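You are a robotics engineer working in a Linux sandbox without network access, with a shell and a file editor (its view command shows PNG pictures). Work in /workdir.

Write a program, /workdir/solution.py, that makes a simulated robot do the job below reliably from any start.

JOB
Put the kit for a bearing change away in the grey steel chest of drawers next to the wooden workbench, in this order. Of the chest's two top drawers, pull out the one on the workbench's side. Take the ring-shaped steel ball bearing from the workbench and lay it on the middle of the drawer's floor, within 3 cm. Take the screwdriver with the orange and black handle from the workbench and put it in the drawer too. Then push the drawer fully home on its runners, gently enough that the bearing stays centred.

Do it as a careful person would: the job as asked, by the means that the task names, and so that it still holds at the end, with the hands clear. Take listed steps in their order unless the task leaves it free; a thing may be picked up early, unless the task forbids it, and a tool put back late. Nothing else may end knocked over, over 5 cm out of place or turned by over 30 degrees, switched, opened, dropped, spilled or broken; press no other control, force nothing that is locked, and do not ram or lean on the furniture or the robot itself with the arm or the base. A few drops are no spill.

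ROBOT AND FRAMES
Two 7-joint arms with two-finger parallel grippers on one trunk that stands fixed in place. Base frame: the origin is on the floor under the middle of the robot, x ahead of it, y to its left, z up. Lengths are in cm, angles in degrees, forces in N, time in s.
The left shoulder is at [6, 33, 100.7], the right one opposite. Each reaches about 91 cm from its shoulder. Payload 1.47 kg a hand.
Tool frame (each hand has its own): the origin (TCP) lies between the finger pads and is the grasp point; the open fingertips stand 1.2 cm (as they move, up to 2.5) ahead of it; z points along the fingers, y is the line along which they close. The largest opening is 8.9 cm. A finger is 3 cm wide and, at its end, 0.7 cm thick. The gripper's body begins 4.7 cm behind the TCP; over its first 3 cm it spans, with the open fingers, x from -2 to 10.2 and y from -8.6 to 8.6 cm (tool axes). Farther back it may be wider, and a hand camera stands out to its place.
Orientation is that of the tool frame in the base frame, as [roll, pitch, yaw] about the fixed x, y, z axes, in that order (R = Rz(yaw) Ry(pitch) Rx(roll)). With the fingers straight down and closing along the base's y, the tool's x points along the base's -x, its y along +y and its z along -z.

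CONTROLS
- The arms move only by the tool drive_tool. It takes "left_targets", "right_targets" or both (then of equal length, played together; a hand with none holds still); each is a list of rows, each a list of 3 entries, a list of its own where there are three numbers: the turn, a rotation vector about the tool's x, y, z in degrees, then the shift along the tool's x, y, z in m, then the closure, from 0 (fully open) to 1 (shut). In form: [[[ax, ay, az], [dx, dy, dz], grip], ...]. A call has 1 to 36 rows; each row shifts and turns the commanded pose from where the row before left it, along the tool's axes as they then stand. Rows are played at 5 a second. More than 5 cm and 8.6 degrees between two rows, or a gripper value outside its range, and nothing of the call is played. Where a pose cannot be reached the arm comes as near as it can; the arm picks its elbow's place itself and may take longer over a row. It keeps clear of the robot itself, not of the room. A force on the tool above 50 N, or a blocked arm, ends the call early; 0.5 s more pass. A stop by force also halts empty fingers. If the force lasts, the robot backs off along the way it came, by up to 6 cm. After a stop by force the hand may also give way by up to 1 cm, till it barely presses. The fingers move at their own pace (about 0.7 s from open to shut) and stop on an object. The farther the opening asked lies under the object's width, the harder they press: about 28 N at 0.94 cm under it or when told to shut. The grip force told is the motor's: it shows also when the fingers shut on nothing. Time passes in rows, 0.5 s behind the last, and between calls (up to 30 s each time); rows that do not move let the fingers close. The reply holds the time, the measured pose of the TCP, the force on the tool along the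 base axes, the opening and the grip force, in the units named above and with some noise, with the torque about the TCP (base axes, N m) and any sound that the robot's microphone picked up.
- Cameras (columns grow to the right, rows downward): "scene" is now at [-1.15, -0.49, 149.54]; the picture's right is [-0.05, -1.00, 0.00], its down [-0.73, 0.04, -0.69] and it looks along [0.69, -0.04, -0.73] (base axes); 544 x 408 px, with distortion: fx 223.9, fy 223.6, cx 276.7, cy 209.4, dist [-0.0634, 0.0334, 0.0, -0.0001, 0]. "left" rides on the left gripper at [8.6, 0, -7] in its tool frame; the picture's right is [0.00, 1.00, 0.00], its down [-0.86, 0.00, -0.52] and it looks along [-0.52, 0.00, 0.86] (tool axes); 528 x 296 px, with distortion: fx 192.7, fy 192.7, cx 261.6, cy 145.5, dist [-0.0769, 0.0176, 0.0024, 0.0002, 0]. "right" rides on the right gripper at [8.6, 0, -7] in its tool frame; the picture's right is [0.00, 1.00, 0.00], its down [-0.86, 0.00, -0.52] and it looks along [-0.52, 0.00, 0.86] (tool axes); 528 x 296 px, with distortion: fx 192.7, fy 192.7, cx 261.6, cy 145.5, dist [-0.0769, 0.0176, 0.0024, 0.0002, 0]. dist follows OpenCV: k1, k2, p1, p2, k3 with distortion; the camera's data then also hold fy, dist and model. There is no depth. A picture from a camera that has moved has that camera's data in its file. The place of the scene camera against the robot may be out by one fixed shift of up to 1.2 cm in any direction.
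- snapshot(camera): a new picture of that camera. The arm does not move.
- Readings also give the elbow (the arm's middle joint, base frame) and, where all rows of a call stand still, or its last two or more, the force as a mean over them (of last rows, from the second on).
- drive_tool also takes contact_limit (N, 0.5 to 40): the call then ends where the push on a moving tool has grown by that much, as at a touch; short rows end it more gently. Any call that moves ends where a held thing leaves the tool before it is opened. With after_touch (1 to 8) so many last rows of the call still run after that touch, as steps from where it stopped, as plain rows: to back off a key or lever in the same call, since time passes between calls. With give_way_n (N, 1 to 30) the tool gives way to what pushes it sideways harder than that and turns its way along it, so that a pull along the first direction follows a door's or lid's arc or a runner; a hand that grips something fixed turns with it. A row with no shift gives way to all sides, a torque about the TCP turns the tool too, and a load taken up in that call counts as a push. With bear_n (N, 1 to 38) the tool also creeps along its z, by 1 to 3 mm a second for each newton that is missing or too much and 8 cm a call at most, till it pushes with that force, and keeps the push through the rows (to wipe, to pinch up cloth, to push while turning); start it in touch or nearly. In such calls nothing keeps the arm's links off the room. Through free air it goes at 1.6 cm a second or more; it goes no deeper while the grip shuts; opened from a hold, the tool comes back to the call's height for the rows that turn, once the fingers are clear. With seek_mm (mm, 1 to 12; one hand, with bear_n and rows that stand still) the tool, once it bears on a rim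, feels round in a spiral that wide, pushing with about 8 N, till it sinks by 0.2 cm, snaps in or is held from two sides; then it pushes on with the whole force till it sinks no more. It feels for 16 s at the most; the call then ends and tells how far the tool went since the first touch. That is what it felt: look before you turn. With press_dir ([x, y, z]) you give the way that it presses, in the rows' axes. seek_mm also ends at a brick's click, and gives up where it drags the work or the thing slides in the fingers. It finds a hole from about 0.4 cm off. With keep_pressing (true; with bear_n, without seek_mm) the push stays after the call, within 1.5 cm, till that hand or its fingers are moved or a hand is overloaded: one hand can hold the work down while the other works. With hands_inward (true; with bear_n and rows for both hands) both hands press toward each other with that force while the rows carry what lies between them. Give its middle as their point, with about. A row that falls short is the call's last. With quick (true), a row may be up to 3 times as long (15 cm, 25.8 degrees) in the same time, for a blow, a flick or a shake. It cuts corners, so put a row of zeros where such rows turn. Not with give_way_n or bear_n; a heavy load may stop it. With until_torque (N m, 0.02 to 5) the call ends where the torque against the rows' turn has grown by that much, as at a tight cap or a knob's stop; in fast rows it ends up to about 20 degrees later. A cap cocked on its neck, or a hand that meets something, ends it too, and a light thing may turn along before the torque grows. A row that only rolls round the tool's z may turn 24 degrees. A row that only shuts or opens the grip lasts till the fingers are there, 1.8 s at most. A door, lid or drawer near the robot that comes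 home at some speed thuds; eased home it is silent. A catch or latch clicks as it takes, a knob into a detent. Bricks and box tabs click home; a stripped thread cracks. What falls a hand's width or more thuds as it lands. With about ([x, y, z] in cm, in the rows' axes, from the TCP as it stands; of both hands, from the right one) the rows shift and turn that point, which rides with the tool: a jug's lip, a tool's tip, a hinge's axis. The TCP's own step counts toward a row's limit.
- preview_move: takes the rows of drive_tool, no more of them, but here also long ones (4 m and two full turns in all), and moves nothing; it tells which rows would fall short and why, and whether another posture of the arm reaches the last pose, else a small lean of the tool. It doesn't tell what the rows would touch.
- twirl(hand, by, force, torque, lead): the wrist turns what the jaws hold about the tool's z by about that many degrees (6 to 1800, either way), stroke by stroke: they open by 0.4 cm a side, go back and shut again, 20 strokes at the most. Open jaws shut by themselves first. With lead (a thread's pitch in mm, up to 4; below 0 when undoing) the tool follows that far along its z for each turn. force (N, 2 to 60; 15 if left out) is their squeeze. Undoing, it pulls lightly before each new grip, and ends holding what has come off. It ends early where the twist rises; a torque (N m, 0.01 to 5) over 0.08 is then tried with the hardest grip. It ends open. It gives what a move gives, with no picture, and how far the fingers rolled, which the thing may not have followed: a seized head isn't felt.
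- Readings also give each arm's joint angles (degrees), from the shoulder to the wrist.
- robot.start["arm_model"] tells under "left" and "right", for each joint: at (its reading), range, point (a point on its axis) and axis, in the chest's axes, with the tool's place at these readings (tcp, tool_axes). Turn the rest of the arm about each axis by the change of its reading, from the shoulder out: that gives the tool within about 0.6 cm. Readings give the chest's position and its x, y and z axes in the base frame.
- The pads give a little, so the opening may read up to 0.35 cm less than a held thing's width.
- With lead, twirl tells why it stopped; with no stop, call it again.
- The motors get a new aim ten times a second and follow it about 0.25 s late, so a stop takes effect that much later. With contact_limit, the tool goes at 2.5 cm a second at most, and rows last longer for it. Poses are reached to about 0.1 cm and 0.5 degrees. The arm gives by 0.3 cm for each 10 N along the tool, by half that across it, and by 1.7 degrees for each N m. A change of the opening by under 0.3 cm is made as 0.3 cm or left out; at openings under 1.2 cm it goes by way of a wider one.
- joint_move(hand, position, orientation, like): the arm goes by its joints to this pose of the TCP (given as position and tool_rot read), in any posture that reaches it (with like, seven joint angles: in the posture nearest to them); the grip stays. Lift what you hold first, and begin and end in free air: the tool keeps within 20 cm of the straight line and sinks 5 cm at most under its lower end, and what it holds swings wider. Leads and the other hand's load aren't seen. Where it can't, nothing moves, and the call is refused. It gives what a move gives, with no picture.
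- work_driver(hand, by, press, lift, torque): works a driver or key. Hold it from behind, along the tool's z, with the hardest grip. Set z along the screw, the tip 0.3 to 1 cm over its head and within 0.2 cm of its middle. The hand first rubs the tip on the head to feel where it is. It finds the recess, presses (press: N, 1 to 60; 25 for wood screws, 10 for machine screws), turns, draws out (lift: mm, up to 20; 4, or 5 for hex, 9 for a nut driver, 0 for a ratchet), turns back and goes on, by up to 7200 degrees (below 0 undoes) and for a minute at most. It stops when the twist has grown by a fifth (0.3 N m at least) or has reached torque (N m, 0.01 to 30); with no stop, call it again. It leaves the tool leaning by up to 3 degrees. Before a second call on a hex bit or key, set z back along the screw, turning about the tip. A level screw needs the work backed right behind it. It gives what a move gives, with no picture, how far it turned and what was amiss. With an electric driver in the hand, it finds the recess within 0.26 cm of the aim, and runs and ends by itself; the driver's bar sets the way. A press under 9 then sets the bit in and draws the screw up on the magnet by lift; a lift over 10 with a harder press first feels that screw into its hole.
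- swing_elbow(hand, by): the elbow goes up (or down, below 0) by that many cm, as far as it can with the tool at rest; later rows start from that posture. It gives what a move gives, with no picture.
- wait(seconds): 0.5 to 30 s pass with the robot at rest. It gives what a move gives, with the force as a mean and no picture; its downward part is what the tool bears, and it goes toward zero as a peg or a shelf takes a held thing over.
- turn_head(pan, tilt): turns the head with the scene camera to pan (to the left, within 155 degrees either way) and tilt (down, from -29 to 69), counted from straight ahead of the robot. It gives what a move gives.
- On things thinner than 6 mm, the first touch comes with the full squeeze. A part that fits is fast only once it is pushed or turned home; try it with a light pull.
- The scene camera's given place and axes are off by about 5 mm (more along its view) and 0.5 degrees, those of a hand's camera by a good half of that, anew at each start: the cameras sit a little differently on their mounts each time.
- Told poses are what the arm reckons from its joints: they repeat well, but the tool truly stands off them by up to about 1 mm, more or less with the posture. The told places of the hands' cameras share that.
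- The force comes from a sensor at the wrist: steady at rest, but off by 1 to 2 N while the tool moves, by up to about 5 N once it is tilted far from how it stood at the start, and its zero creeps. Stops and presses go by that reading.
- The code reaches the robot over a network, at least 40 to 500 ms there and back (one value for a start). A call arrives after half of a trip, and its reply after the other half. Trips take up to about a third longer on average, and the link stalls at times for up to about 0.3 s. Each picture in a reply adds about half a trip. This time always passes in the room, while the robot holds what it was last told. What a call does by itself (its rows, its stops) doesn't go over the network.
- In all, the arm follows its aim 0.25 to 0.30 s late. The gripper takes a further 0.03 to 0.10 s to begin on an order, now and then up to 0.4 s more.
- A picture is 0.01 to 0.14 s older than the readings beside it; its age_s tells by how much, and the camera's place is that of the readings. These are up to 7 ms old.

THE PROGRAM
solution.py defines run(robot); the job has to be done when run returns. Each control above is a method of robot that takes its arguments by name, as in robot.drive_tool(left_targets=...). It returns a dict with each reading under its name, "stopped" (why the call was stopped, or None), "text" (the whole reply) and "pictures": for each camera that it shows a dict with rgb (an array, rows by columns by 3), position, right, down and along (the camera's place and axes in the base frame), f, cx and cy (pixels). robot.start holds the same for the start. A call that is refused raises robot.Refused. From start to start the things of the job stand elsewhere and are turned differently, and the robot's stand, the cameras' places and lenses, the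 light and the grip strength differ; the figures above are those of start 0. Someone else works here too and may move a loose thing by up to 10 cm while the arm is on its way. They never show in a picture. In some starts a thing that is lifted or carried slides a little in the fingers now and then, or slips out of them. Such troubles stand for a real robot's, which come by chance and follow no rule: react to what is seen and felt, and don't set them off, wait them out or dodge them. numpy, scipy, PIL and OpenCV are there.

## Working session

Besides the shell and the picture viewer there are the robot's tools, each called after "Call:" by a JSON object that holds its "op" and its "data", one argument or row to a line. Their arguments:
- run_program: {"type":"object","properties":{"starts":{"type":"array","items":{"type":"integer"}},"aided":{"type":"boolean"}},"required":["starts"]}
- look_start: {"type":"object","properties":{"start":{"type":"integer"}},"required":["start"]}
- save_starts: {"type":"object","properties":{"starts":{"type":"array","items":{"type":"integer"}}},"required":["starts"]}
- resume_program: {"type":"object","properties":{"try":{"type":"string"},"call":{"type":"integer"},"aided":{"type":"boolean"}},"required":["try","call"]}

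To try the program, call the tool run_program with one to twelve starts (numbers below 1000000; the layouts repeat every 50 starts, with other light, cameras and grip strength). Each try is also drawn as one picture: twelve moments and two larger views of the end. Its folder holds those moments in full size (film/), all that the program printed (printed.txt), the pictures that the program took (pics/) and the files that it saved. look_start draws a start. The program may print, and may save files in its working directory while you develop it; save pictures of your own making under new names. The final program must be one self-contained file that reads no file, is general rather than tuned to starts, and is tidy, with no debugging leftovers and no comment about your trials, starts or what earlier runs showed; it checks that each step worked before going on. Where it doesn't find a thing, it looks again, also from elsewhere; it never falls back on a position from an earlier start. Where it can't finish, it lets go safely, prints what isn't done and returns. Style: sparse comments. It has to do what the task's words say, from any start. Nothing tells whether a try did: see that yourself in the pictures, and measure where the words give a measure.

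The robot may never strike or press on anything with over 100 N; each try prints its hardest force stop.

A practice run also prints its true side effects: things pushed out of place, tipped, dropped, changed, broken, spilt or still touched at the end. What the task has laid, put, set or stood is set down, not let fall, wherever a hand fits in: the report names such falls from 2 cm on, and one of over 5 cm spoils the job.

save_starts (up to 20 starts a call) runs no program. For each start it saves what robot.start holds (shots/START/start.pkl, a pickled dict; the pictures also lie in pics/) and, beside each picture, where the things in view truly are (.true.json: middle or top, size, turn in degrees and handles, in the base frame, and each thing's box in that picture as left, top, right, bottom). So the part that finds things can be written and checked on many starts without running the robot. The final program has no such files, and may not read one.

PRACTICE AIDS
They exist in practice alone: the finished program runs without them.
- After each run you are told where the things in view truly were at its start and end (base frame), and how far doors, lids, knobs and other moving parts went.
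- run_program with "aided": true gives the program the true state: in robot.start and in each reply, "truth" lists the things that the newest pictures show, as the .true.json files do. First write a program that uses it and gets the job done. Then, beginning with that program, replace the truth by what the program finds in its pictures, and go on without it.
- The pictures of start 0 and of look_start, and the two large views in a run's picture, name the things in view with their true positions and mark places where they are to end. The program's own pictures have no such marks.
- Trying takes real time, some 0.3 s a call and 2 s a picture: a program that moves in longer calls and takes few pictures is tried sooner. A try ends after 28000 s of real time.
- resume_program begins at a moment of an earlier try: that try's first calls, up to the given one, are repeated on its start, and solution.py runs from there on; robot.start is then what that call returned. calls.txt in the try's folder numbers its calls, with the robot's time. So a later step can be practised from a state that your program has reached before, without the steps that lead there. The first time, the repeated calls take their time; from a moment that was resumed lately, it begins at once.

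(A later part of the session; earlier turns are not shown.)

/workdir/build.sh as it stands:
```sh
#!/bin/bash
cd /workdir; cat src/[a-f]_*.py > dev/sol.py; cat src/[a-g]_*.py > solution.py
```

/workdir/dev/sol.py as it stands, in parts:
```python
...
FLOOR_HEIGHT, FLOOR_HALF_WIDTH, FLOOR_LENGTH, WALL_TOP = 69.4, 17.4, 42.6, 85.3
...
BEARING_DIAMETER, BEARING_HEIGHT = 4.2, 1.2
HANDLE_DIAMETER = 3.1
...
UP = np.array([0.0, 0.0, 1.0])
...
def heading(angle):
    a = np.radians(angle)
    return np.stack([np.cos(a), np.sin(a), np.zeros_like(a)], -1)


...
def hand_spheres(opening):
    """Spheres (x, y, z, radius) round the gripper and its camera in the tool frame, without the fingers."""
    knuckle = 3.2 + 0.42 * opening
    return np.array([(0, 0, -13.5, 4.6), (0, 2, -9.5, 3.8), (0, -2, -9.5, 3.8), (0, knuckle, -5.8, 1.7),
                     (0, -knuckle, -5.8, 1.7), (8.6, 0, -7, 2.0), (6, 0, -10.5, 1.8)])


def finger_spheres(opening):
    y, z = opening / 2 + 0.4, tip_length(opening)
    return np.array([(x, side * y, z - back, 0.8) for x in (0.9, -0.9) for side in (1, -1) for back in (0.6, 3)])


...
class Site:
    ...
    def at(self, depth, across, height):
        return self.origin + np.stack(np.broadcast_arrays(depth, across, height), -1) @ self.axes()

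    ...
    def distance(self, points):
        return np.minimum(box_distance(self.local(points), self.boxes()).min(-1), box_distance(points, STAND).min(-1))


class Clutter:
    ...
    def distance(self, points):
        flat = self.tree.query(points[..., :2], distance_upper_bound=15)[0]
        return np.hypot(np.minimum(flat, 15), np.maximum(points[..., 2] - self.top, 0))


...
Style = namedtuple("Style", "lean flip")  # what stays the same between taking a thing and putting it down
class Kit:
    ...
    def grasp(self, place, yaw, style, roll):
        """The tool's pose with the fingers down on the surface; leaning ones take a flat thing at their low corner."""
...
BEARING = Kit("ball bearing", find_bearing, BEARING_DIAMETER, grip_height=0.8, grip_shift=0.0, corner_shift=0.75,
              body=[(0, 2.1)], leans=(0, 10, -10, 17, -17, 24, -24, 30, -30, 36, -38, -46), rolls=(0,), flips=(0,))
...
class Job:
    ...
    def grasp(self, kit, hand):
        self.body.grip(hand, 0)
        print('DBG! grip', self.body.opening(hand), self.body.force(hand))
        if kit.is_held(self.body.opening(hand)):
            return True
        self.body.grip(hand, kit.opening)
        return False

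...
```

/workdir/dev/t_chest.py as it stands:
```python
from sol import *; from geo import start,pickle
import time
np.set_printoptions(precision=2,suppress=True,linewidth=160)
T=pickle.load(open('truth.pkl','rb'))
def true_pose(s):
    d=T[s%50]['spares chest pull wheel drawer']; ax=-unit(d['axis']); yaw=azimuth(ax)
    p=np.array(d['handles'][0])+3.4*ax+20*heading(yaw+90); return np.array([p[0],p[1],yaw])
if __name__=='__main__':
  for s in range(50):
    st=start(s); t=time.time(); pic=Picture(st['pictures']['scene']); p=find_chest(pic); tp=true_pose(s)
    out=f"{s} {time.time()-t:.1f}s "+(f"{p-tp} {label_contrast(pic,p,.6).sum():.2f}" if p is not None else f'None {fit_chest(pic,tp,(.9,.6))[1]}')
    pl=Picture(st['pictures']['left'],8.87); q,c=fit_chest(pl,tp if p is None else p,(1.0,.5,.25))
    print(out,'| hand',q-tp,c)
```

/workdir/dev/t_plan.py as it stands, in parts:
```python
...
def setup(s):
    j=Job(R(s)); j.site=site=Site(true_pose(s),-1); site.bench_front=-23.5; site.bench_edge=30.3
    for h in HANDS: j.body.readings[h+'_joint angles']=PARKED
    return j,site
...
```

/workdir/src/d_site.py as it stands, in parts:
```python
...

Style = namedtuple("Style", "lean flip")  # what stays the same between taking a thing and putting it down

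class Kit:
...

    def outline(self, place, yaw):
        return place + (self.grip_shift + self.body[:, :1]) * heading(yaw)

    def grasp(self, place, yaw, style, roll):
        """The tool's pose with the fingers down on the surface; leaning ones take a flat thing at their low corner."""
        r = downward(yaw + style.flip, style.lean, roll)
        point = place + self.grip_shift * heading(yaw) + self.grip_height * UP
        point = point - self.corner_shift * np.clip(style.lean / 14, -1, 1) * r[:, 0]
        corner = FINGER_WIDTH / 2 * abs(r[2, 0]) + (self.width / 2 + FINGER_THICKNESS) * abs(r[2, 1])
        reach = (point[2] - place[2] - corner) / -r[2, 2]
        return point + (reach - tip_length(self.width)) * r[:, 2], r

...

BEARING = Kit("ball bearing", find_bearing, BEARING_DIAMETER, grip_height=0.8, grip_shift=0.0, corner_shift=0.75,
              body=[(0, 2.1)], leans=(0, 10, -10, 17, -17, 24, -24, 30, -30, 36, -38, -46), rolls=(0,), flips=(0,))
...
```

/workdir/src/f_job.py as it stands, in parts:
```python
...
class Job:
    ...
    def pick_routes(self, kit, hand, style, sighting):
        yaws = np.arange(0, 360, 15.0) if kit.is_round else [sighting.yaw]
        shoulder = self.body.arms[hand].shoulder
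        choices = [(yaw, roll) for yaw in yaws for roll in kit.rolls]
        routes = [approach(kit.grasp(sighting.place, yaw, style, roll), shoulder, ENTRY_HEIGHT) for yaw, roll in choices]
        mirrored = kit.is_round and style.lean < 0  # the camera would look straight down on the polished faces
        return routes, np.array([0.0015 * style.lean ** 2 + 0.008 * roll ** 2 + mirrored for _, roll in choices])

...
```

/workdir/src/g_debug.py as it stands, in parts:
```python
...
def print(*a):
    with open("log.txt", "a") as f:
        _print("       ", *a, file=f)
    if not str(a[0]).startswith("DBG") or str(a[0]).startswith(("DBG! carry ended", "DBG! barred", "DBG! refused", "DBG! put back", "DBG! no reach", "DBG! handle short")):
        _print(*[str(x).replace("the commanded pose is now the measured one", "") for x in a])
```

View /workdir/runs/019_start108/film.png

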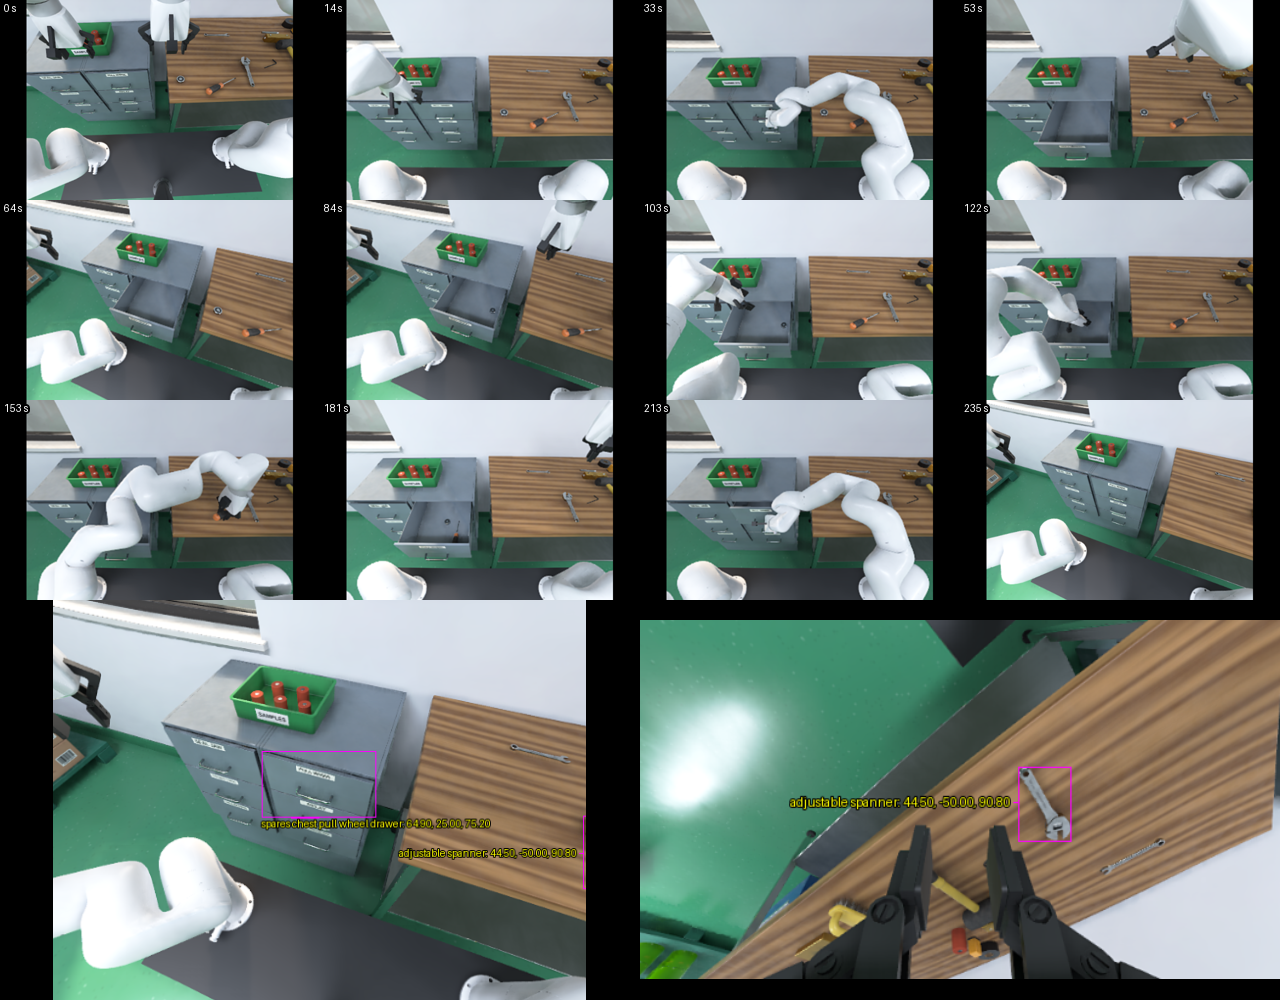

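```bash
cd /workdir && sed -n '/plan screwdriver/,$p' runs/019_start104/log.txt | cut -c1-260 | head -130
```

```text
        DBG! plan screwdriver right Style(lean=0, flip=0) -0.4 -1.9
 54 t  98.5 drive_tool r at [38.44 22.53 99.46] q [  94   40  -46   70   12   74 -110] F [ 0.  -0.3 -0.5] w 6.77
 55 t  99.5 drive_tool r at [ 38.38  22.61 103.06] q [  92   40  -45   63   11   80 -110] F [-0.1 -0.4  0.1] w 6.77
        DBG sweep [8.9, 8.9, 8.9]
 56 t 101.0 joint_move r at [ 53.54   8.45 102.41] q [ 67  35 -35  66   9  81 -76] F [ 0.   0.3 -0.5] w 6.77 like [ 69  36 -38  66  11  81 -77]
 57 t 102.4 joint_move r at [ 62.96  -9.13 102.5 ] q [ 43  31 -28  69   9  82 -43] F [ 0.2 -0.5  0.3] w 6.77 like [ 44  32 -30  69  10  82 -44]
 58 t 104.6 joint_move r at [ 66.19 -27.83 102.98] q [ 21  28 -24  71  11  83 -11] F [-0.1 -0.1  0. ] w 6.77 like [ 22  28 -25  71  11  83 -12]
 59 t 106.8 drive_tool r at [ 66.21 -27.94 102.97] q [ 21  28 -24  71  11  83 -11] F [-0.2 -0.1 -0.1] w 5.76
 60 t 108.0 drive_tool r at [ 66.1  -27.95 102.48] q [ 21  28 -24  72  11  82 -12] F [-0.1 -0.2 -0.1] w 5.76
 61 t   0.0 snapshot {'camera': 'right'}
        DBG! look screwdriver 1 Sighting(place=array([ 64.76, -27.48,  90.  ]), yaw=8.695248895427852, score=0.7312392382045667)
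 62 t 110.0 drive_tool r at [ 65.24 -27.42  95.9 ] q [ 23  26 -23  85  11  71 -10] F [ 0.  -0.1  0. ] w 5.76
 63 t   0.0 snapshot {'camera': 'right'}
        DBG! look screwdriver 2 Sighting(place=array([ 64.84, -27.46,  90.  ]), yaw=9.029509156251208, score=0.7224625220177512)
 64 t 111.1 drive_tool r at [ 65.36 -27.38  95.91] q [ 23  27 -23  85  11  71 -10] F [-0.1 -0.2  0. ] w 5.76
 65 t 113.1 drive_tool r at [ 65.33 -27.39  92.44] q [ 23  28 -22  89  11  66 -11] F [ 0.  -0.2  0.2] w 5.76
        DBG! carry -1.5 [ 9.5   7.8  71.85]
 66 t 114.9 drive_tool r at [ 65.33 -27.38  92.48] q [ 23  28 -22  89  11  66 -11] F [-0.1 -0.4  0.3] w 3.32
        DBG! grip 3.32 [-0.1 -0.4  0.3]
 67 t 116.3 drive_tool r at [ 65.31 -27.34  99.24] q [ 22  26 -22  80  10  76 -10] F [-0.4  0.2 -0.2] w 0.0 STOP stopped in row 5 (right hand): the held thing left the tool; the commanded pose is now the measured one || stopped in row 5 (right hand): the held 
        DBG! carry ended stopped in row 5 (right hand): the held thing left the tool; the commanded pose is now the measured one [ 65.31 -27.34  99.24] 0.0
 68 t 117.3 drive_tool r at [ 66.17 -27.93 103.04] q [ 20  28 -22  71  10  83 -11] F [-0.1 -0.4  0. ] w 0.0
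        DBG sweep [14.9, 14.9, 14.9]
 69 t 119.1 joint_move r at [ 50.3  -33.25 120.44] q [ 21  -4 -18  82  -4  98 -53] F [-0.1 -0.4 -0.5] w 0.0 like [ 26  -4 -24  82  -4  99 -53]
 70 t 120.7 joint_move r at [ 31.79 -42.54 126.81] q [ 29 -36 -22  94 -18 114 -96] F [-0.2 -0.3 -0.1] w 0.0 like [ 30 -35 -23  93 -19 114 -95]
 71 t 122.5 joint_move r at [ 17.52 -53.64 120.89] q [  38  -67  -27  104  -33  130 -138] F [ 0.1 -0.1  0. ] w 0.0 like [  39  -67  -27  104  -33  130 -137]
 72 t 123.8 turn_head {'pan': 0, 'tilt': 50}
 73 t 124.9 wait
 74 t   0.0 snapshot {'camera': 'scene'}
        DBG! search screwdriver Sighting(place=array([ 65.77, -28.13,  90.  ]), yaw=10.263886575003596, score=0.6617429787403231)
        DBG! plan screwdriver right Style(lean=0, flip=0) -0.5 -2.0
        DBG sweep [14.9, 14.9, 14.9]
 75 t 131.9 joint_move r at [ 28.2  -45.85 125.75] q [  33  -43  -26   96  -22  118 -107] F [-0.1 -0.3  0. ] w 0.0 like [  34  -43  -26   96  -22  118 -106]
 76 t 133.3 joint_move r at [ 41.48 -38.18 124.59] q [ 29 -19 -26  87 -10 106 -75] F [ 0.  -0.4 -0.2] w 0.0 like [ 29 -19 -25  87 -11 106 -75]
 77 t 134.9 joint_move r at [ 54.96 -31.96 116.81] q [ 26   5 -26  79   0  95 -44] F [ 0.  -0.3  0.1] w 0.0 like [ 25   5 -25  79   0  95 -44]
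 78 t 136.3 joint_move r at [ 66.17 -28.19 102.9 ] q [ 22  29 -26  71  12  83 -12] F [-0.1 -0.3 -0.1] w 0.0 like [ 21  28 -24  71  11  83 -12]
 79 t 138.9 drive_tool r at [ 66.24 -28.09 103.01] q [ 22  29 -26  71  12  83 -12] F [-0.2 -0.2  0. ] w 5.8
 80 t 140.1 drive_tool r at [ 66.23 -27.98 102.45] q [ 23  29 -26  72  12  82 -12] F [ 0.  -0.1  0. ] w 5.8
 81 t   0.0 snapshot {'camera': 'right'}
        DBG! look screwdriver 1 Sighting(place=array([ 64.87, -27.66,  90.  ]), yaw=9.812791987258521, score=0.7570979687371627)
 82 t 142.1 drive_tool r at [ 65.31 -27.56  95.91] q [ 24  27 -25  85  12  71 -12] F [-0.1 -0.3 -0.1] w 5.8
 83 t   0.0 snapshot {'camera': 'right'}
        DBG! look screwdriver 2 Sighting(place=array([ 64.92, -27.65,  90.  ]), yaw=9.816614751436646, score=0.7309410046731187)
 84 t 143.3 drive_tool r at [ 65.4  -27.57  95.9 ] q [ 24  27 -25  84  12  71 -12] F [-0.1 -0.4 -0.2] w 5.8
 85 t 145.3 drive_tool r at [ 65.42 -27.56  92.45] q [ 24  28 -24  88  13  66 -12] F [ 0.  -0.2 -0.1] w 5.8
        DBG! carry -1.5 [ 9.5   7.8  71.85]
 86 t 146.8 drive_tool r at [ 65.42 -27.6   92.48] q [ 24  28 -24  88  13  66 -12] F [-0.3 -0.3  0. ] w 3.35
        DBG! grip 3.35 [-0.3 -0.3  0. ]
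 87 t 148.3 drive_tool r at [ 65.4  -27.66  98.09] q [ 24  26 -24  82  11  74 -11] F [ 0.  -0.2 -0.2] w 0.0 STOP stopped in row 5 (right hand): the held thing left the tool; the commanded pose is now the measured one || stopped in row 5 (right hand): the held 
        DBG! carry ended stopped in row 5 (right hand): the held thing left the tool; the commanded pose is now the measured one [ 65.4  -27.66  98.09] 0.0
 88 t 149.5 drive_tool r at [ 66.23 -28.07 103.02] q [ 21  28 -24  71  12  83 -12] F [-0.1 -0.2 -0.1] w 0.0
        DBG sweep [14.9, 14.9, 14.9]
 89 t 151.1 joint_move r at [ 50.36 -33.32 120.31] q [ 22  -4 -20  82  -3  98 -54] F [-0.5 -0.3  0.4] w 0.0 like [ 27  -3 -25  82  -3  99 -54]
 90 t 153.5 joint_move r at [ 32.   -42.62 126.61] q [ 30 -35 -24  93 -18 114 -96] F [ 0.  -0.3 -0.1] w 0.0 like [ 31 -35 -24  93 -18 114 -95]
 91 t 155.1 joint_move r at [ 17.57 -53.56 120.95] q [  39  -67  -27  104  -33  130 -137] F [ 0.1  0.1 -0.1] w 0.0 like [  39  -67  -27  104  -33  130 -137]
 92 t 156.2 turn_head {'pan': 0, 'tilt': 50}
 93 t 157.3 wait
 94 t   0.0 snapshot {'camera': 'scene'}
        DBG! search screwdriver Sighting(place=array([ 65.61, -28.36,  90.  ]), yaw=10.405382677821848, score=0.6523669093111599)
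        DBG! plan screwdriver right Style(lean=-13, flip=0) -0.7 -2.7
        DBG sweep [14.7, 14.7, 14.5]
 95 t 163.7 joint_move r at [ 35.99 -41.36 118.65] q [  45  -37  -40  102  -13  107 -100] F [ 0.1 -0.2  0.1] w 0.0 like [ 46 -38 -41 102 -14 107 -99]
 96 t 165.3 joint_move r at [ 51.01 -31.99 110.56] q [ 50  -8 -52 100   6  85 -62] F [-0.2 -0.1 -0.1] w 0.0 like [ 54  -9 -54 100   6  85 -61]
 97 t 166.9 joint_move r at [ 63.44 -28.74 103.02] q [ 60  18 -65  99  22  62 -21] F [-0.1  0.  -0.3] w 0.0 like [ 62  20 -68  98  24  62 -22]
 98 t 169.4 drive_tool r at [ 63.53 -28.7  102.99] q [ 60  19 -65  98  22  62 -21] F [-0.2 -0.5 -0.1] w 5.8
 99 t 170.6 drive_tool r at [ 63.56 -28.72 102.67] q [ 60  19 -64  99  22  61 -21] F [ 0.1 -0.1 -0.1] w 5.8
100 t   0.0 snapshot {'camera': 'right'}
        DBG! look screwdriver 1 Sighting(place=array([ 64.68, -27.91,  90.  ]), yaw=9.825158019625519, score=0.7878949423129537)
101 t 172.6 drive_tool r at [ 64.11 -28.    96.26] q [ 56  23 -59 104  27  53 -23] F [ 0.3 -0.2 -0.2] w 5.8
102 t   0.0 snapshot {'camera': 'right'}
        DBG! look screwdriver 2 Sighting(place=array([ 64.66, -27.88,  90.  ]), yaw=9.694386295068057, score=0.7552708836787752)
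103 t 173.7 drive_tool r at [ 64.11 -28.    96.28] q [ 57  23 -60 104  27  53 -23] F [ 0.1 -0.2 -0.2] w 5.8
104 t 175.7 drive_tool r at [ 64.91 -27.84  92.67] q [ 53  27 -55 105  31  50 -25] F [ 0.1 -0.1  0. ] w 5.8
        DBG! carry -2.0 [13.2  -4.11 72.13]
105 t 177.4 drive_tool r at [ 64.88 -27.81  92.72] q [ 54  27 -57 105  32  50 -26] F [-0.2 -0.4 -0.1] w 3.35
        DBG! grip 3.35 [-0.2 -0.4 -0.1]
106 t 179.1 drive_tool r at [ 63.4  -28.13  99.56] q [ 59  19 -62 103  23  57 -21] F [ 0.2 -0.3 -0.3] w 0.0 STOP stopped in row 5 (right hand): the held thing left the tool; the commanded pose is now the measured one || stopped in row 5 (right hand): the held 
        DBG! carry ended stopped in row 5 (right hand): the held thing left the tool; the commanded pose is now the measured one [ 63.4  -28.13  99.56] 0.0
107 t 180.1 drive_tool r at [ 63.56 -28.78 102.99] q [ 58  18 -63  98  21  62 -20] F [ 0.2 -0.3 -0.3] w 0.0
        DBG sweep [14.7, 14.7, 14.7]
108 t 181.7 joint_move r at [ 50.93 -31.99 111.7 ] q [ 49 -10 -48 101   3  84 -60] F [-0.2 -0.1  0.1] w 0.0 like [ 52 -10 -51 100   3  84 -59]
109 t 183.4 joint_move r at [ 35.56 -41.51 119.57] q [ 45 -39 -38 102 -15 107 -98] F [ 0.5 -0.2 -0.1] w 0.0 like [ 44 -39 -38 102 -15 107 -98]
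110 t 185.4 joint_move r at [ 17.48 -53.58 120.99] q [   8  -53  -28  107  -22  117 -161] F [ 0.1 -0.5  0.2] w 0.0 like [  39  -67  -27  104  -33  130 -137]
        DBG! posture [ 45. -39. -38. 102. -15. 107. -98.] [  39.  -67.  -27.  104.  -33.  130. -137.] [   8.  -53.  -28.  107.  -22.  117. -161.]
111 t 186.5 turn_head {'pan': 0, 'tilt': 50}
112 t 187.6 wait
113 t   0.0 snapshot {'camera': 'scene'}
        DBG! search screwdriver Sighting(place=array([ 64.01, -28.73,  90.  ]), yaw=10.905429543735266, score=0.6368556698890598)
        DBG! plan screwdriver right Style(lean=-13, flip=0) -0.8 -2.8
        DBG sweep [14.5, 14.5, 14.5]
114 t 193.4 joint_move r at [ 31.95 -50.26 119.02] q [  17  -38  -32  106  -14  102 -124] F [ 0.4 -0.2 -0.2] w 0.0 like [  18  -38  -33  106  -14  102 -124]
115 t 194.9 joint_move r at [ 44.41 -44.24 114.99] q [ 26 -22 -36 105  -5  87 -88] F [ 0.2 -0.4 -0.2] w 0.0 like [ 27 -22 -37 105  -6  87 -87]
116 t 196.4 joint_move r at [ 54.5  -36.93 109.26] q [ 35  -6 -40 104   3  73 -51] F [ 0.  -0.3 -0.2] w 0.0 like [ 36  -7 -41 104   2  73 -51]
117 t 198.0 joint_move r at [ 62.   -29.1  103.05] q [ 44   8 -43 103   9  59 -13] F [ 0.3 -0.1  0.1] w 0.0 like [ 47   8 -47 103  10  58 -14]
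118 t 199.6 drive_tool r at [ 61.96 -29.11 103.01] q [ 44   8 -43 103   9  59 -13] F [ 0.2 -0.3 -0.3] w 5.8
119 t 200.8 drive_tool r at [ 61.94 -29.1  102.67] q [ 44   8 -43 103   9  58 -13] F [ 0.4 -0.4 -0.3] w 5.8
120 t   0.0 snapshot {'camera': 'right'}
        DBG! look screwdriver 1 Sighting(place=array([ 63.02, -28.12,  90.  ]), yaw=9.568694835442187, score=0.7552609968346621)
121 t 202.8 drive_tool r at [ 62.45 -28.25  96.22] q [ 43  13 -41 110  13  48 -14] F [ 0.1 -0.2 -0.3] w 5.8
122 t   0.0 snapshot {'camera': 'right'}
        DBG! look screwdriver 2 Sighting(place=array([ 63.12, -28.12,  90.  ]), yaw=9.568754935392292, score=0.7414011915202794)
123 t 204.0 drive_tool r at [ 62.55 -28.27  96.25] q [ 43  13 -41 109  13  48 -14] F [ 0.1 -0.1 -0.2] w 5.8
124 t 206.1 drive_tool r at [ 63.3  -28.1   92.73] q [ 40  17 -39 110  17  44 -17] F [ 0.3 -0.4 -0.3] w 5.8
        DBG! carry -2.0 [13.2  -4.11 72.13]
125 t 207.8 drive_tool r at [ 63.29 -28.1   92.76] q [ 40  17 -39 110  17  44 -17] F [-0.2 -0.5 -0.4] w 3.32
        DBG! grip 3.32 [-0.2 -0.5 -0.4]
126 t 209.4 drive_tool r at [ 61.76 -28.41  99.45] q [ 43   9 -41 108   9  53 -11] F [ 0.3  0.  -1.1] w 3.32
127 t 215.8 drive_tool r at [31.4  23.54 99.4 ] q [ 77  21 -11  89  -5  60  40] F [ 0.5 -0.5 -0.6] w 3.32
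128 t 219.2 drive_tool r at [36.22 28.09 75.57] q [ 73  50 -10  83  -1  37  38] F [ 0.2  0.  -0.8] w 3.32
129 t 220.8 drive_tool r at [36.9  28.47 73.3 ] q [72 54 -9 80  0 36 38] F [ 0.  -0.1 -0.7] w 3.32
130 t 222.7 drive_tool r at [36.93 28.52 72.13] q [72 55 -9 80  0 35 38] F [ 0.1 -0.5  0.2] w 3.32 STOP stopped in row 7 (right hand): the force on the tool changed by as much as was asked; the commanded pose now lies on the row's line, as far along as the too
        DBG! set [0.01 0.03 0.  ] 3.32 [ 0.1 -0.5  0.2]
131 t 224.1 drive_tool r at [36.93 28.52 72.13] q [72 55 -9 80  0 35 38] F [ 0.3 -0.3  0. ] w 5.84
132 t 226.7 drive_tool r at [34.85 27.32 82.13] q [ 74  41 -10  87  -2  43  39] F [ 0.  -0.3 -0.1] w 5.84
133 t   0.0 snapshot {'camera': 'right'}
        DBG! placed Sighting(place=array([36.56, 28.41, 69.4 ]), yaw=30.126118943189425, score=0.6931275287672212) [46.9  24.31 69.4 ]
134 t 228.7 drive_tool r at [31.28 23.66 99.51] q [ 77  21 -10  88  -5  61  40] F [ 0.2 -0.3 -0.2] w 5.84
135 t 230.3 drive_tool r at [ 31.29  23.66 102.9 ] q [76 21 -9 83 -5 66 40] F [ 0.1 -0.5 -0.1] w 5.84
        DBG sweep [10.2, 9.1, 11.6]
136 t 232.5 joint_move r at [ 39.12   8.7  114.63] q [ 67   3 -11  87 -11  79   5] F [ 0.  -0.5 -0.1] w 5.84 like [ 69   3 -13  87 -11  79   4]
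137 t 234.0 joint_move r at [ 41.28  -9.31 122.85] q [ 60 -14 -15  92 -16  92 -31] F [ 0.  -0.5  0. ] w 5.84 like [ 60 -14 -15  92 -16  92 -31]
138 t 236.3 joint_move r at [ 37.55 -27.36 126.71] q [ 51 -32 -18  96 -21 104 -67] F [ 0.2 -0.4 -0.2] w 5.84 like [ 53 -32 -19  96 -22 104 -66]
139 t 237.8 joint_move r at [ 28.81 -42.73 125.99] q [  44  -49  -23  100  -27  117 -102] F [ 0.1 -0.1 -0.1] w 5.84 like [  45  -49  -23  100  -27  117 -102]
140 t 239.3 joint_move r at [ 17.49 -53.55 120.9 ] q [  39  -67  -27  104  -33  130 -137] F [ 0.2 -0.4  0. ] w 5.84 like [  39  -67  -27  104  -33  130 -137]
        DBG sweep [15.1, 15.1, 15.1]
141 t 240.9 joint_move l at [ 33.8   24.33 102.94] q [  72  -51  -37  137  -28   88 -132] F [ 0.2 -0.1 -0.2] w 8.88 like [  74  -52  -38  137  -29   88 -131]
142 t 242.9 drive_tool l at [ 33.7   24.42 103.01] q [  72  -51  -37  138  -28   88 -132] F [ 0.   0.  -0.1] w 8.88
143 t   0.0 snapshot {'camera': 'left'}
        DBG! check [Sighting(place=array([46.88, 23.9 , 69.4 ]), yaw=0.0, score=0.6743881702423096), Sighting(place=array([36.67, 28.05, 69.4 ]), yaw=30.181748204304853, score=0.7177811160403818)] [46.9  24.31 69.4 ]
        DBG sweep [15.1, 15.1, 15.1]
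```

```bash
cd /workdir && grep -h "carry ended" runs/01[6-9]_*/log.txt -H | sed 's/the commanded pose is now the measured one//' | cut -c1-220
```

```text
runs/016_start3/log.txt:        DBG! carry ended stopped in row 5 (right hand): the held thing left the tool;  [ 57.99 -23.22  99.56] 0.0
runs/017_start33/log.txt:        DBG! carry ended stopped in row 6 (right hand): the held thing left the tool;  [ 57.86 -22.79  99.44] 0.0
runs/017_start5/log.txt:        DBG! carry ended stopped in row 7 (right hand): the held thing left the tool;  [ 48.61 -17.59  99.48] 0.0
runs/018_start33/log.txt:        DBG! carry ended stopped in row 3 (left hand): the held thing left the tool;  [50.27 25.19 75.76] 0.0
runs/019_start104/log.txt:        DBG! carry ended stopped in row 5 (right hand): the held thing left the tool;  [ 65.31 -27.34  99.24] 0.0
runs/019_start104/log.txt:        DBG! carry ended stopped in row 5 (right hand): the held thing left the tool;  [ 65.4  -27.66  98.09] 0.0
runs/019_start104/log.txt:        DBG! carry ended stopped in row 5 (right hand): the held thing left the tool;  [ 63.4  -28.13  99.56] 0.0
runs/019_start108/log.txt:        DBG! carry ended stopped in row 17 (right hand): the held thing left the tool;  [38.65 21.58 99.46] 0.0
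```

```bash
cd /workdir && cat dev/t_reach.py; export OMP_NUM_THREADS=1 OPENBLAS_NUM_THREADS=1; time python3 dev/t_reach.py 0 26.2
```

```text
from t_plan import *
s=int(sys.argv[1]); pull=float(sys.argv[2]); kit=BEARING
j,site=setup(s); site.pulled=pull
print('start',s,'pull',pull)
for d in (4.2,7,14,21,25,28,31,34,37):
    out=f'{d:5.1f} (depth {d-pull:5.1f}) '
    for a in (-15.2,-12,0,12,15.2):
        sg=Sighting(site.at(d-pull,a,FLOOR_HEIGHT),0,1); taken=j.drawer_clutter(kit)
        tr=j.plan_transfer(kit,sg,taken,drawer_targets(kit,site,taken),taken,[])
        out+=f' {tr.pick.hand[0]}{tr.style.lean:4d}' if tr else '   -- '
    print(out,flush=True)Traceback (most recent call last):
  File "/workdir/dev/t_reach.py", line 1, in <module>
    from t_plan import *
  File "/workdir/dev/t_plan.py", line 2, in <module>
    from t_chest import true_pose,T
  File "/workdir/dev/t_chest.py", line 4, in <module>
    T=pickle.load(open('truth.pkl','rb'))
                  ~~~~^^^^^^^^^^^^^^^^^^
FileNotFoundError: [Errno 2] No such file or directory: 'truth.pkl'

real	0m0.681s
user	0m0.447s
sys	0m0.115s
```

```bash
cd /workdir/dev && export OMP_NUM_THREADS=1 OPENBLAS_NUM_THREADS=1; cat t_plan.py; time python3 t_reach.py 0 26.2
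```

```text
from sol import *; from geo import start,pickle
from t_chest import true_pose,T
import time,sys
np.set_printoptions(precision=0,suppress=True,linewidth=200)
class R:
    Refused=Exception
    def __init__(s,n): s.start=start(n)
def setup(s):
    j=Job(R(s)); j.site=site=Site(true_pose(s),-1); site.bench_front=-23.5; site.bench_edge=30.3
    for h in HANDS: j.body.readings[h+'_joint angles']=PARKED
    return j,site
def plan_all(s,db=(0,0),dw=(0,0),dy=0):
    j,site=setup(s); t=time.time(); goal=site.room_to_pull()
    while (p:=j.plan_slide(goal,[])) is None and goal>15: goal-=1
    out=f'{s:2d} pull {goal:.1f} '+(f'{p.hand[0]} {p.tag} {p.score:.1f}' if p else 'NONE'); site.pulled=goal
    p=j.plan_slide(0,[]); out+=' close '+(f'{p.hand[0]} {p.score:.1f}' if p else 'NONE')
    for kit,pl,yaw in((BEARING,np.add(T[s]['ball bearing']['centre'][:2],db),0),(SCREWDRIVER,np.add(T[s]['cross screwdriver']['handles'][0][:2],dw),T[s]['cross screwdriver']['yaw']+dy)):
        sg=Sighting(np.array([*pl,90.]),yaw,1); taken=j.drawer_clutter(kit)
        tr=j.plan_transfer(kit,sg,None,drawer_targets(kit,site,taken),taken,[])
        if tr is None:
            cl=Clutter([],93); tr=j.plan_transfer(kit,sg,None,bench_targets(kit,site,cl),cl,[]); out+=' RELAY'
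        if tr is None: out+=f' | NONE {pl}'
        else:
            pick,style=tr.pick,tr.style; r=pick.route[-1][1]; carry=j.plan_carry(pick.last,tr.placings)
            out+=f' | {pick.hand[0]} {tuple(style)} roll {np.degrees(np.arcsin(-r[2,1])):.0f} pick {pick.score:.1f} carry {carry.score:.1f}'
            if kit is BEARING: out+=f' d {site.local(carry.descent[-1][0])[0]+goal:.1f}'
            if kit is SCREWDRIVER: out+=f' at {site.local(carry.descent[-1][0])[:2]+[goal,0]} {wrap(azimuth(carry.descent[-1][1][:,0])-style.flip-site.yaw):.0f}'
        j.stowed[BEARING]=Sighting(site.floor_middle(),0,1)
    print(out,f'{time.time()-t:.0f}s',flush=True)
if __name__=='__main__':
    for s in map(int,sys.argv[1:]): plan_all(s)
start 0 pull 26.2
  4.2 (depth -22.0)    --    --  l  30   --    -- 
  7.0 (depth -19.2)    --  l  30 l  17 l  30   -- 
 14.0 (depth -12.2)  l  36 l  17 l  17 r  10 l  36
 21.0 (depth  -5.2)    --  l  24 l  17 l  30   -- 
 25.0 (depth  -1.2)    --  l  30 l  24 r  30   -- 
 28.0 (depth   1.8)    --  l  36 l  30 r  36   -- 
 31.0 (depth   4.8)    --    --  r  36   --    -- 
 34.0 (depth   7.8)    --    --    --    --    -- 
 37.0 (depth  10.8)    --    --    --    --    -- 
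real	0m40.513s
user	0m40.052s
sys	0m0.426s
```

```bash
cd /workdir/dev && export OMP_NUM_THREADS=1 OPENBLAS_NUM_THREADS=1; cat > t_wall.py <<'E'
from t_plan import *
j,site=setup(0); site.pulled=26.2; kit=BEARING
np.set_printoptions(precision=1,suppress=True)
for cs in (0.75,0.0):
  kit.corner_shift=cs
  print('corner',cs)
  for d,a in ((21,15.2),(14,15.2),(7,15.2),(4.2,15.2),(4.2,12),(4.2,0),(25,15.2),(28,15.2),(34,0)):
    best=[]
    for lean in (10,17,24,30,36,-17,-24,-30,-38,-46):
        for yaw in range(0,360,15):
            p,r=kit.grasp(site.at(d-26.2,a,FLOOR_HEIGHT),yaw,Style(lean,0),0)
            body=hand_spheres(kit.opening); f=finger_spheres(kit.opening)
            extra=np.vstack([body,[(0,0,-19,5.6)],f]); c=p+extra[:,:3]@r.T; c[len(body)+1:,2]+=3.3
            g=site.distance(c)-extra[:,3]
            best.append((round(g.min(),1),lean,yaw,int(g.argmin())))
    print(d,a,sorted(best,reverse=True)[:5])
E
python3 t_wall.py
```

```text
corner 0.75
21 15.2 [(np.float64(0.4), 36, 90, 12), (np.float64(0.3), 30, 90, 12), (np.float64(0.2), -46, 270, 5), (np.float64(0.1), 24, 90, 12), (np.float64(-0.0), 17, 90, 12)]
14 15.2 [(np.float64(0.4), 36, 90, 12), (np.float64(0.3), 30, 90, 12), (np.float64(0.2), -46, 270, 5), (np.float64(0.1), 24, 90, 12), (np.float64(-0.0), 17, 90, 12)]
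7 15.2 [(np.float64(-1.1), -46, 255, 3), (np.float64(-1.1), -46, 240, 10), (np.float64(-1.2), 36, 45, 12), (np.float64(-1.3), 36, 60, 12), (np.float64(-1.3), -38, 225, 10)]
4.2 15.2 [(np.float64(-1.5), 30, 45, 3), (np.float64(-1.5), 24, 30, 14), (np.float64(-1.5), -46, 195, 15), (np.float64(-1.6), 36, 45, 14), (np.float64(-1.6), -46, 255, 9)]
4.2 12 [(np.float64(-0.8), -46, 195, 4), (np.float64(-1.0), -46, 210, 8), (np.float64(-1.1), 36, 15, 3), (np.float64(-1.2), 36, 30, 14), (np.float64(-1.3), 30, 15, 3)]
4.2 0 [(np.float64(0.5), 36, 0, 12), (np.float64(0.4), 30, 0, 14), (np.float64(0.3), -46, 180, 5), (np.float64(0.2), 24, 0, 12), (np.float64(0.1), 17, 0, 12)]
25 15.2 [(np.float64(-0.2), -46, 285, 8), (np.float64(-0.5), 36, 105, 14), (np.float64(-0.7), 30, 105, 7), (np.float64(-1.0), 24, 105, 7), (np.float64(-1.0), -24, 285, 7)]
28 15.2 [(np.float64(-1.1), -46, 300, 8), (np.float64(-1.2), 36, 135, 14), (np.float64(-1.3), 36, 120, 14), (np.float64(-1.3), -38, 315, 8), (np.float64(-1.4), -38, 300, 5)]
34 0 [(np.float64(-0.2), -46, 345, 6), (np.float64(-0.2), -46, 330, 6), (np.float64(-0.2), -46, 30, 6), (np.float64(-0.2), -46, 15, 6), (np.float64(-0.2), -46, 0, 6)]
corner 0.0
21 15.2 [(np.float64(0.9), 24, 90, 7), (np.float64(0.8), -46, 285, 8), (np.float64(0.7), 36, 90, 7), (np.float64(0.7), 30, 90, 7), (np.float64(0.7), 17, 90, 12)]
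14 15.2 [(np.float64(1.4), 36, 90, 14), (np.float64(1.3), -46, 270, 5), (np.float64(1.1), 30, 90, 14), (np.float64(0.9), 24, 90, 14), (np.float64(0.8), -46, 285, 8)]
7 15.2 [(np.float64(-0.1), -46, 240, 10), (np.float64(-0.5), 36, 60, 12), (np.float64(-0.6), -38, 240, 5), (np.float64(-0.7), 30, 60, 12), (np.float64(-0.9), 24, 60, 12)]
4.2 15.2 [(np.float64(-1.0), -46, 225, 10), (np.float64(-1.3), 36, 45, 12), (np.float64(-1.3), -38, 225, 10), (np.float64(-1.5), 30, 45, 12), (np.float64(-1.5), -46, 345, 4)]
4.2 12 [(np.float64(-0.0), -46, 210, 8), (np.float64(-0.4), 36, 30, 14), (np.float64(-0.5), -38, 210, 5), (np.float64(-0.6), 30, 30, 14), (np.float64(-0.6), -46, 195, 4)]
4.2 0 [(np.float64(1.4), 36, 0, 5), (np.float64(1.4), -46, 180, 5), (np.float64(1.2), 30, 0, 14), (np.float64(1.0), 24, 0, 12), (np.float64(0.9), -46, 195, 8)]
25 15.2 [(np.float64(0.8), -46, 285, 7), (np.float64(-0.0), 36, 105, 7), (np.float64(-0.1), -46, 300, 8), (np.float64(-0.5), 36, 120, 14), (np.float64(-0.5), 30, 105, 7)]
28 15.2 [(np.float64(-0.1), -46, 300, 8), (np.float64(-0.5), 36, 120, 14), (np.float64(-0.6), -38, 300, 5), (np.float64(-1.0), -46, 315, 8), (np.float64(-1.1), 30, 120, 0)]
34 0 [(np.float64(-0.2), -46, 345, 6), (np.float64(-0.2), -46, 330, 6), (np.float64(-0.2), -46, 30, 6), (np.float64(-0.2), -46, 15, 6), (np.float64(-0.2), -46, 0, 6)]
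```

```bash
cd /workdir && python3 - <<'E'
p='src/d_site.py'; s=open(p).read()
old=s[s.index('Style = namedtuple'):s.index('    def outline(self')]
new='''# What stays the same between taking a thing and putting it down; `shift` is toward the fingers' lower corner.
Style = namedtuple("Style", "lean flip shift cost")


class Kit:
    """A thing to put away; `body` holds points along it from its grip point, each with a radius."""

    def __init__(self, name, find, width, grip_height, grip_shift, body, styles, rolls):
        self.name, self.find, self.width = name, find, width
        self.grip_height, self.grip_shift = grip_height, grip_shift
        self.body, self.styles, self.rolls = np.array(body, float), styles, rolls
        self.is_round = len(body) == 1
        self.opening = width + 2.6

'''
s=s.replace(old,new)
s=s.replace('''        """The tool's pose with the fingers down on the surface; leaning ones take a flat thing at their low corner."""''','''        """The tool's pose with the fingers down on the surface."""''')
s=s.replace('''        point = place + self.grip_shift * heading(yaw) + self.grip_height * UP
        point = point - self.corner_shift * np.clip(style.lean / 14, -1, 1) * r[:, 0]
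''','''        point = place + self.grip_shift * heading(yaw) + self.grip_height * UP - style.shift * r[:, 0]
''')
old=s[s.index('BEARING = Kit('):]
new='''# Leaning back, the camera would look straight down on the polished faces. The last grips fit in beside a wall.
BEARING_STYLES = [Style(lean, 0, 0.75 * np.clip(lean / 14, -1, 1), float(lean < 0))
                  for lean in (0, 10, -10, 17, -17, 24, -24, 30, -30, 36, -38, -46)]
BEARING_STYLES += [Style(lean, 0, 0.1, 2.0) for lean in (20, 27)]
SCREWDRIVER_STYLES = [Style(lean, flip, 0.0, 0.0) for lean in (0, 13, -13, 26, -26, -38) for flip in (0, 180)]

BEARING = Kit("ball bearing", find_bearing, BEARING_DIAMETER, grip_height=0.8, grip_shift=0.0,
              body=[(0, 2.1)], styles=BEARING_STYLES, rolls=(0,))
SCREWDRIVER = Kit("screwdriver", find_screwdriver, 3.2, grip_height=HANDLE_DIAMETER / 2, grip_shift=0.5,
                  body=[(-3.6, 1.7), (0, 1.7), (3.8, 1.5), (7.5, 0.5), (11, 0.5), (14.8, 0.5)],
                  styles=SCREWDRIVER_STYLES, rolls=(0, 9, -9, 18, -18))


'''
s=s.replace(old,new)
open(p,'w').write(s)
p='src/f_job.py'; s=open(p).read()
s=s.replace('''        mirrored = kit.is_round and style.lean < 0  # the camera would look straight down on the polished faces
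        return routes, np.array([0.0015 * style.lean ** 2 + 0.008 * roll ** 2 + mirrored for _, roll in choices])''','''        return routes, np.array([style.cost + 0.0015 * style.lean ** 2 + 0.008 * roll ** 2 for _, roll in choices])''')
open(p,'w').write(s)
E
./build.sh; cd dev; export OMP_NUM_THREADS=1 OPENBLAS_NUM_THREADS=1; sed -i 's/for d in (4.2,7,14,21,25,28,31,34,37)/for d in (4.2,7,10,14,18,21,25,28,31)/; s/for a in (-15.2,-12,0,12,15.2)/for a in (-15.2,-13.5,-12,-6,0,6,12,13.5,15.2)/' t_reach.py; time python3 t_reach.py 0 26.2; python3 t_reach.py 9 31
```

```text
start 0 pull 26.2
  4.2 (depth -22.0)    --    --    --  l  30 l  30 l  30   --    --    -- 
  7.0 (depth -19.2)    --  l -46 l  30 l  17 l  17 r  17 l  30 l -46   -- 
 10.0 (depth -16.2)  l  36 l  30 l  17 l  17 l  17 l  17 l  24 l  30 l  36
 14.0 (depth -12.2)  l  27 l  17 l  17 l  17 l  17 l  17 r  10 l  24 l  27
 18.0 (depth  -8.2)  l  27 l  17 l  17 l  17 l  17 l  17 r  10 l  24 l  27
 21.0 (depth  -5.2)    --  l  30 l  24 l  17 l  17 r  17 l  30 l  30   -- 
 25.0 (depth  -1.2)    --  l -46 l  30 l  24 l  24 r  24 r  30 l -46   -- 
 28.0 (depth   1.8)    --    --  l  36 l  30 l  30 l  30 r  36   --    -- 
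 31.0 (depth   4.8)    --    --    --  l  36 r  36 l  36   --    --    -- 
start 9 pull 31.0
  4.2 (depth -26.8)    --    --    --  l  30 l  30 l  30   --    --    -- 
  7.0 (depth -24.0)    --  l -46 l  30 l  10 l  10 l  10 l  30 l -46   -- 
 10.0 (depth -21.0)  l  36 l  30 l  17 l  10 l   0 l   0 l  17 l  30 l  36
 14.0 (depth -17.0)  l  27 l  17 l  10 l   0 l   0 l   0 r  10 l  17 l  27
 18.0 (depth -13.0)  l  27 l  17 l  10 l   0 l   0 l   0 r  10 l  17 l  27
 21.0 (depth -10.0)  l  27 l  17 l  10 l   0 l   0 l   0 r  10 l  17 l  27
 25.0 (depth  -6.0)    --  l  30 l  24 l  10 l  10 l  10 r  17 l  30   -- 
 28.0 (depth  -3.0)    --  l  27 l  30 l  17 l  17 l  17 r  24 l  36   -- 
 31.0 (depth   0.0)    --    --  l  36 l  24 l  24 l  24 l  36   --    -- 
real	2m15.169s
user	2m13.916s
sys	0m1.195s
```

```bash
cd /workdir && ./build.sh && python3 -c "import ast;ast.parse(open('solution.py').read());print('ok')" && grep -n "Style(" solution.py
```

```text
ok
595:BEARING_STYLES = [Style(lean, 0, 0.75 * np.clip(lean / 14, -1, 1), float(lean < 0))
597:BEARING_STYLES += [Style(lean, 0, 0.1, 2.0) for lean in (20, 27)]
598:SCREWDRIVER_STYLES = [Style(lean, flip, 0.0, 0.0) for lean in (0, 13, -13, 26, -26, -38) for flip in (0, 180)]
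```

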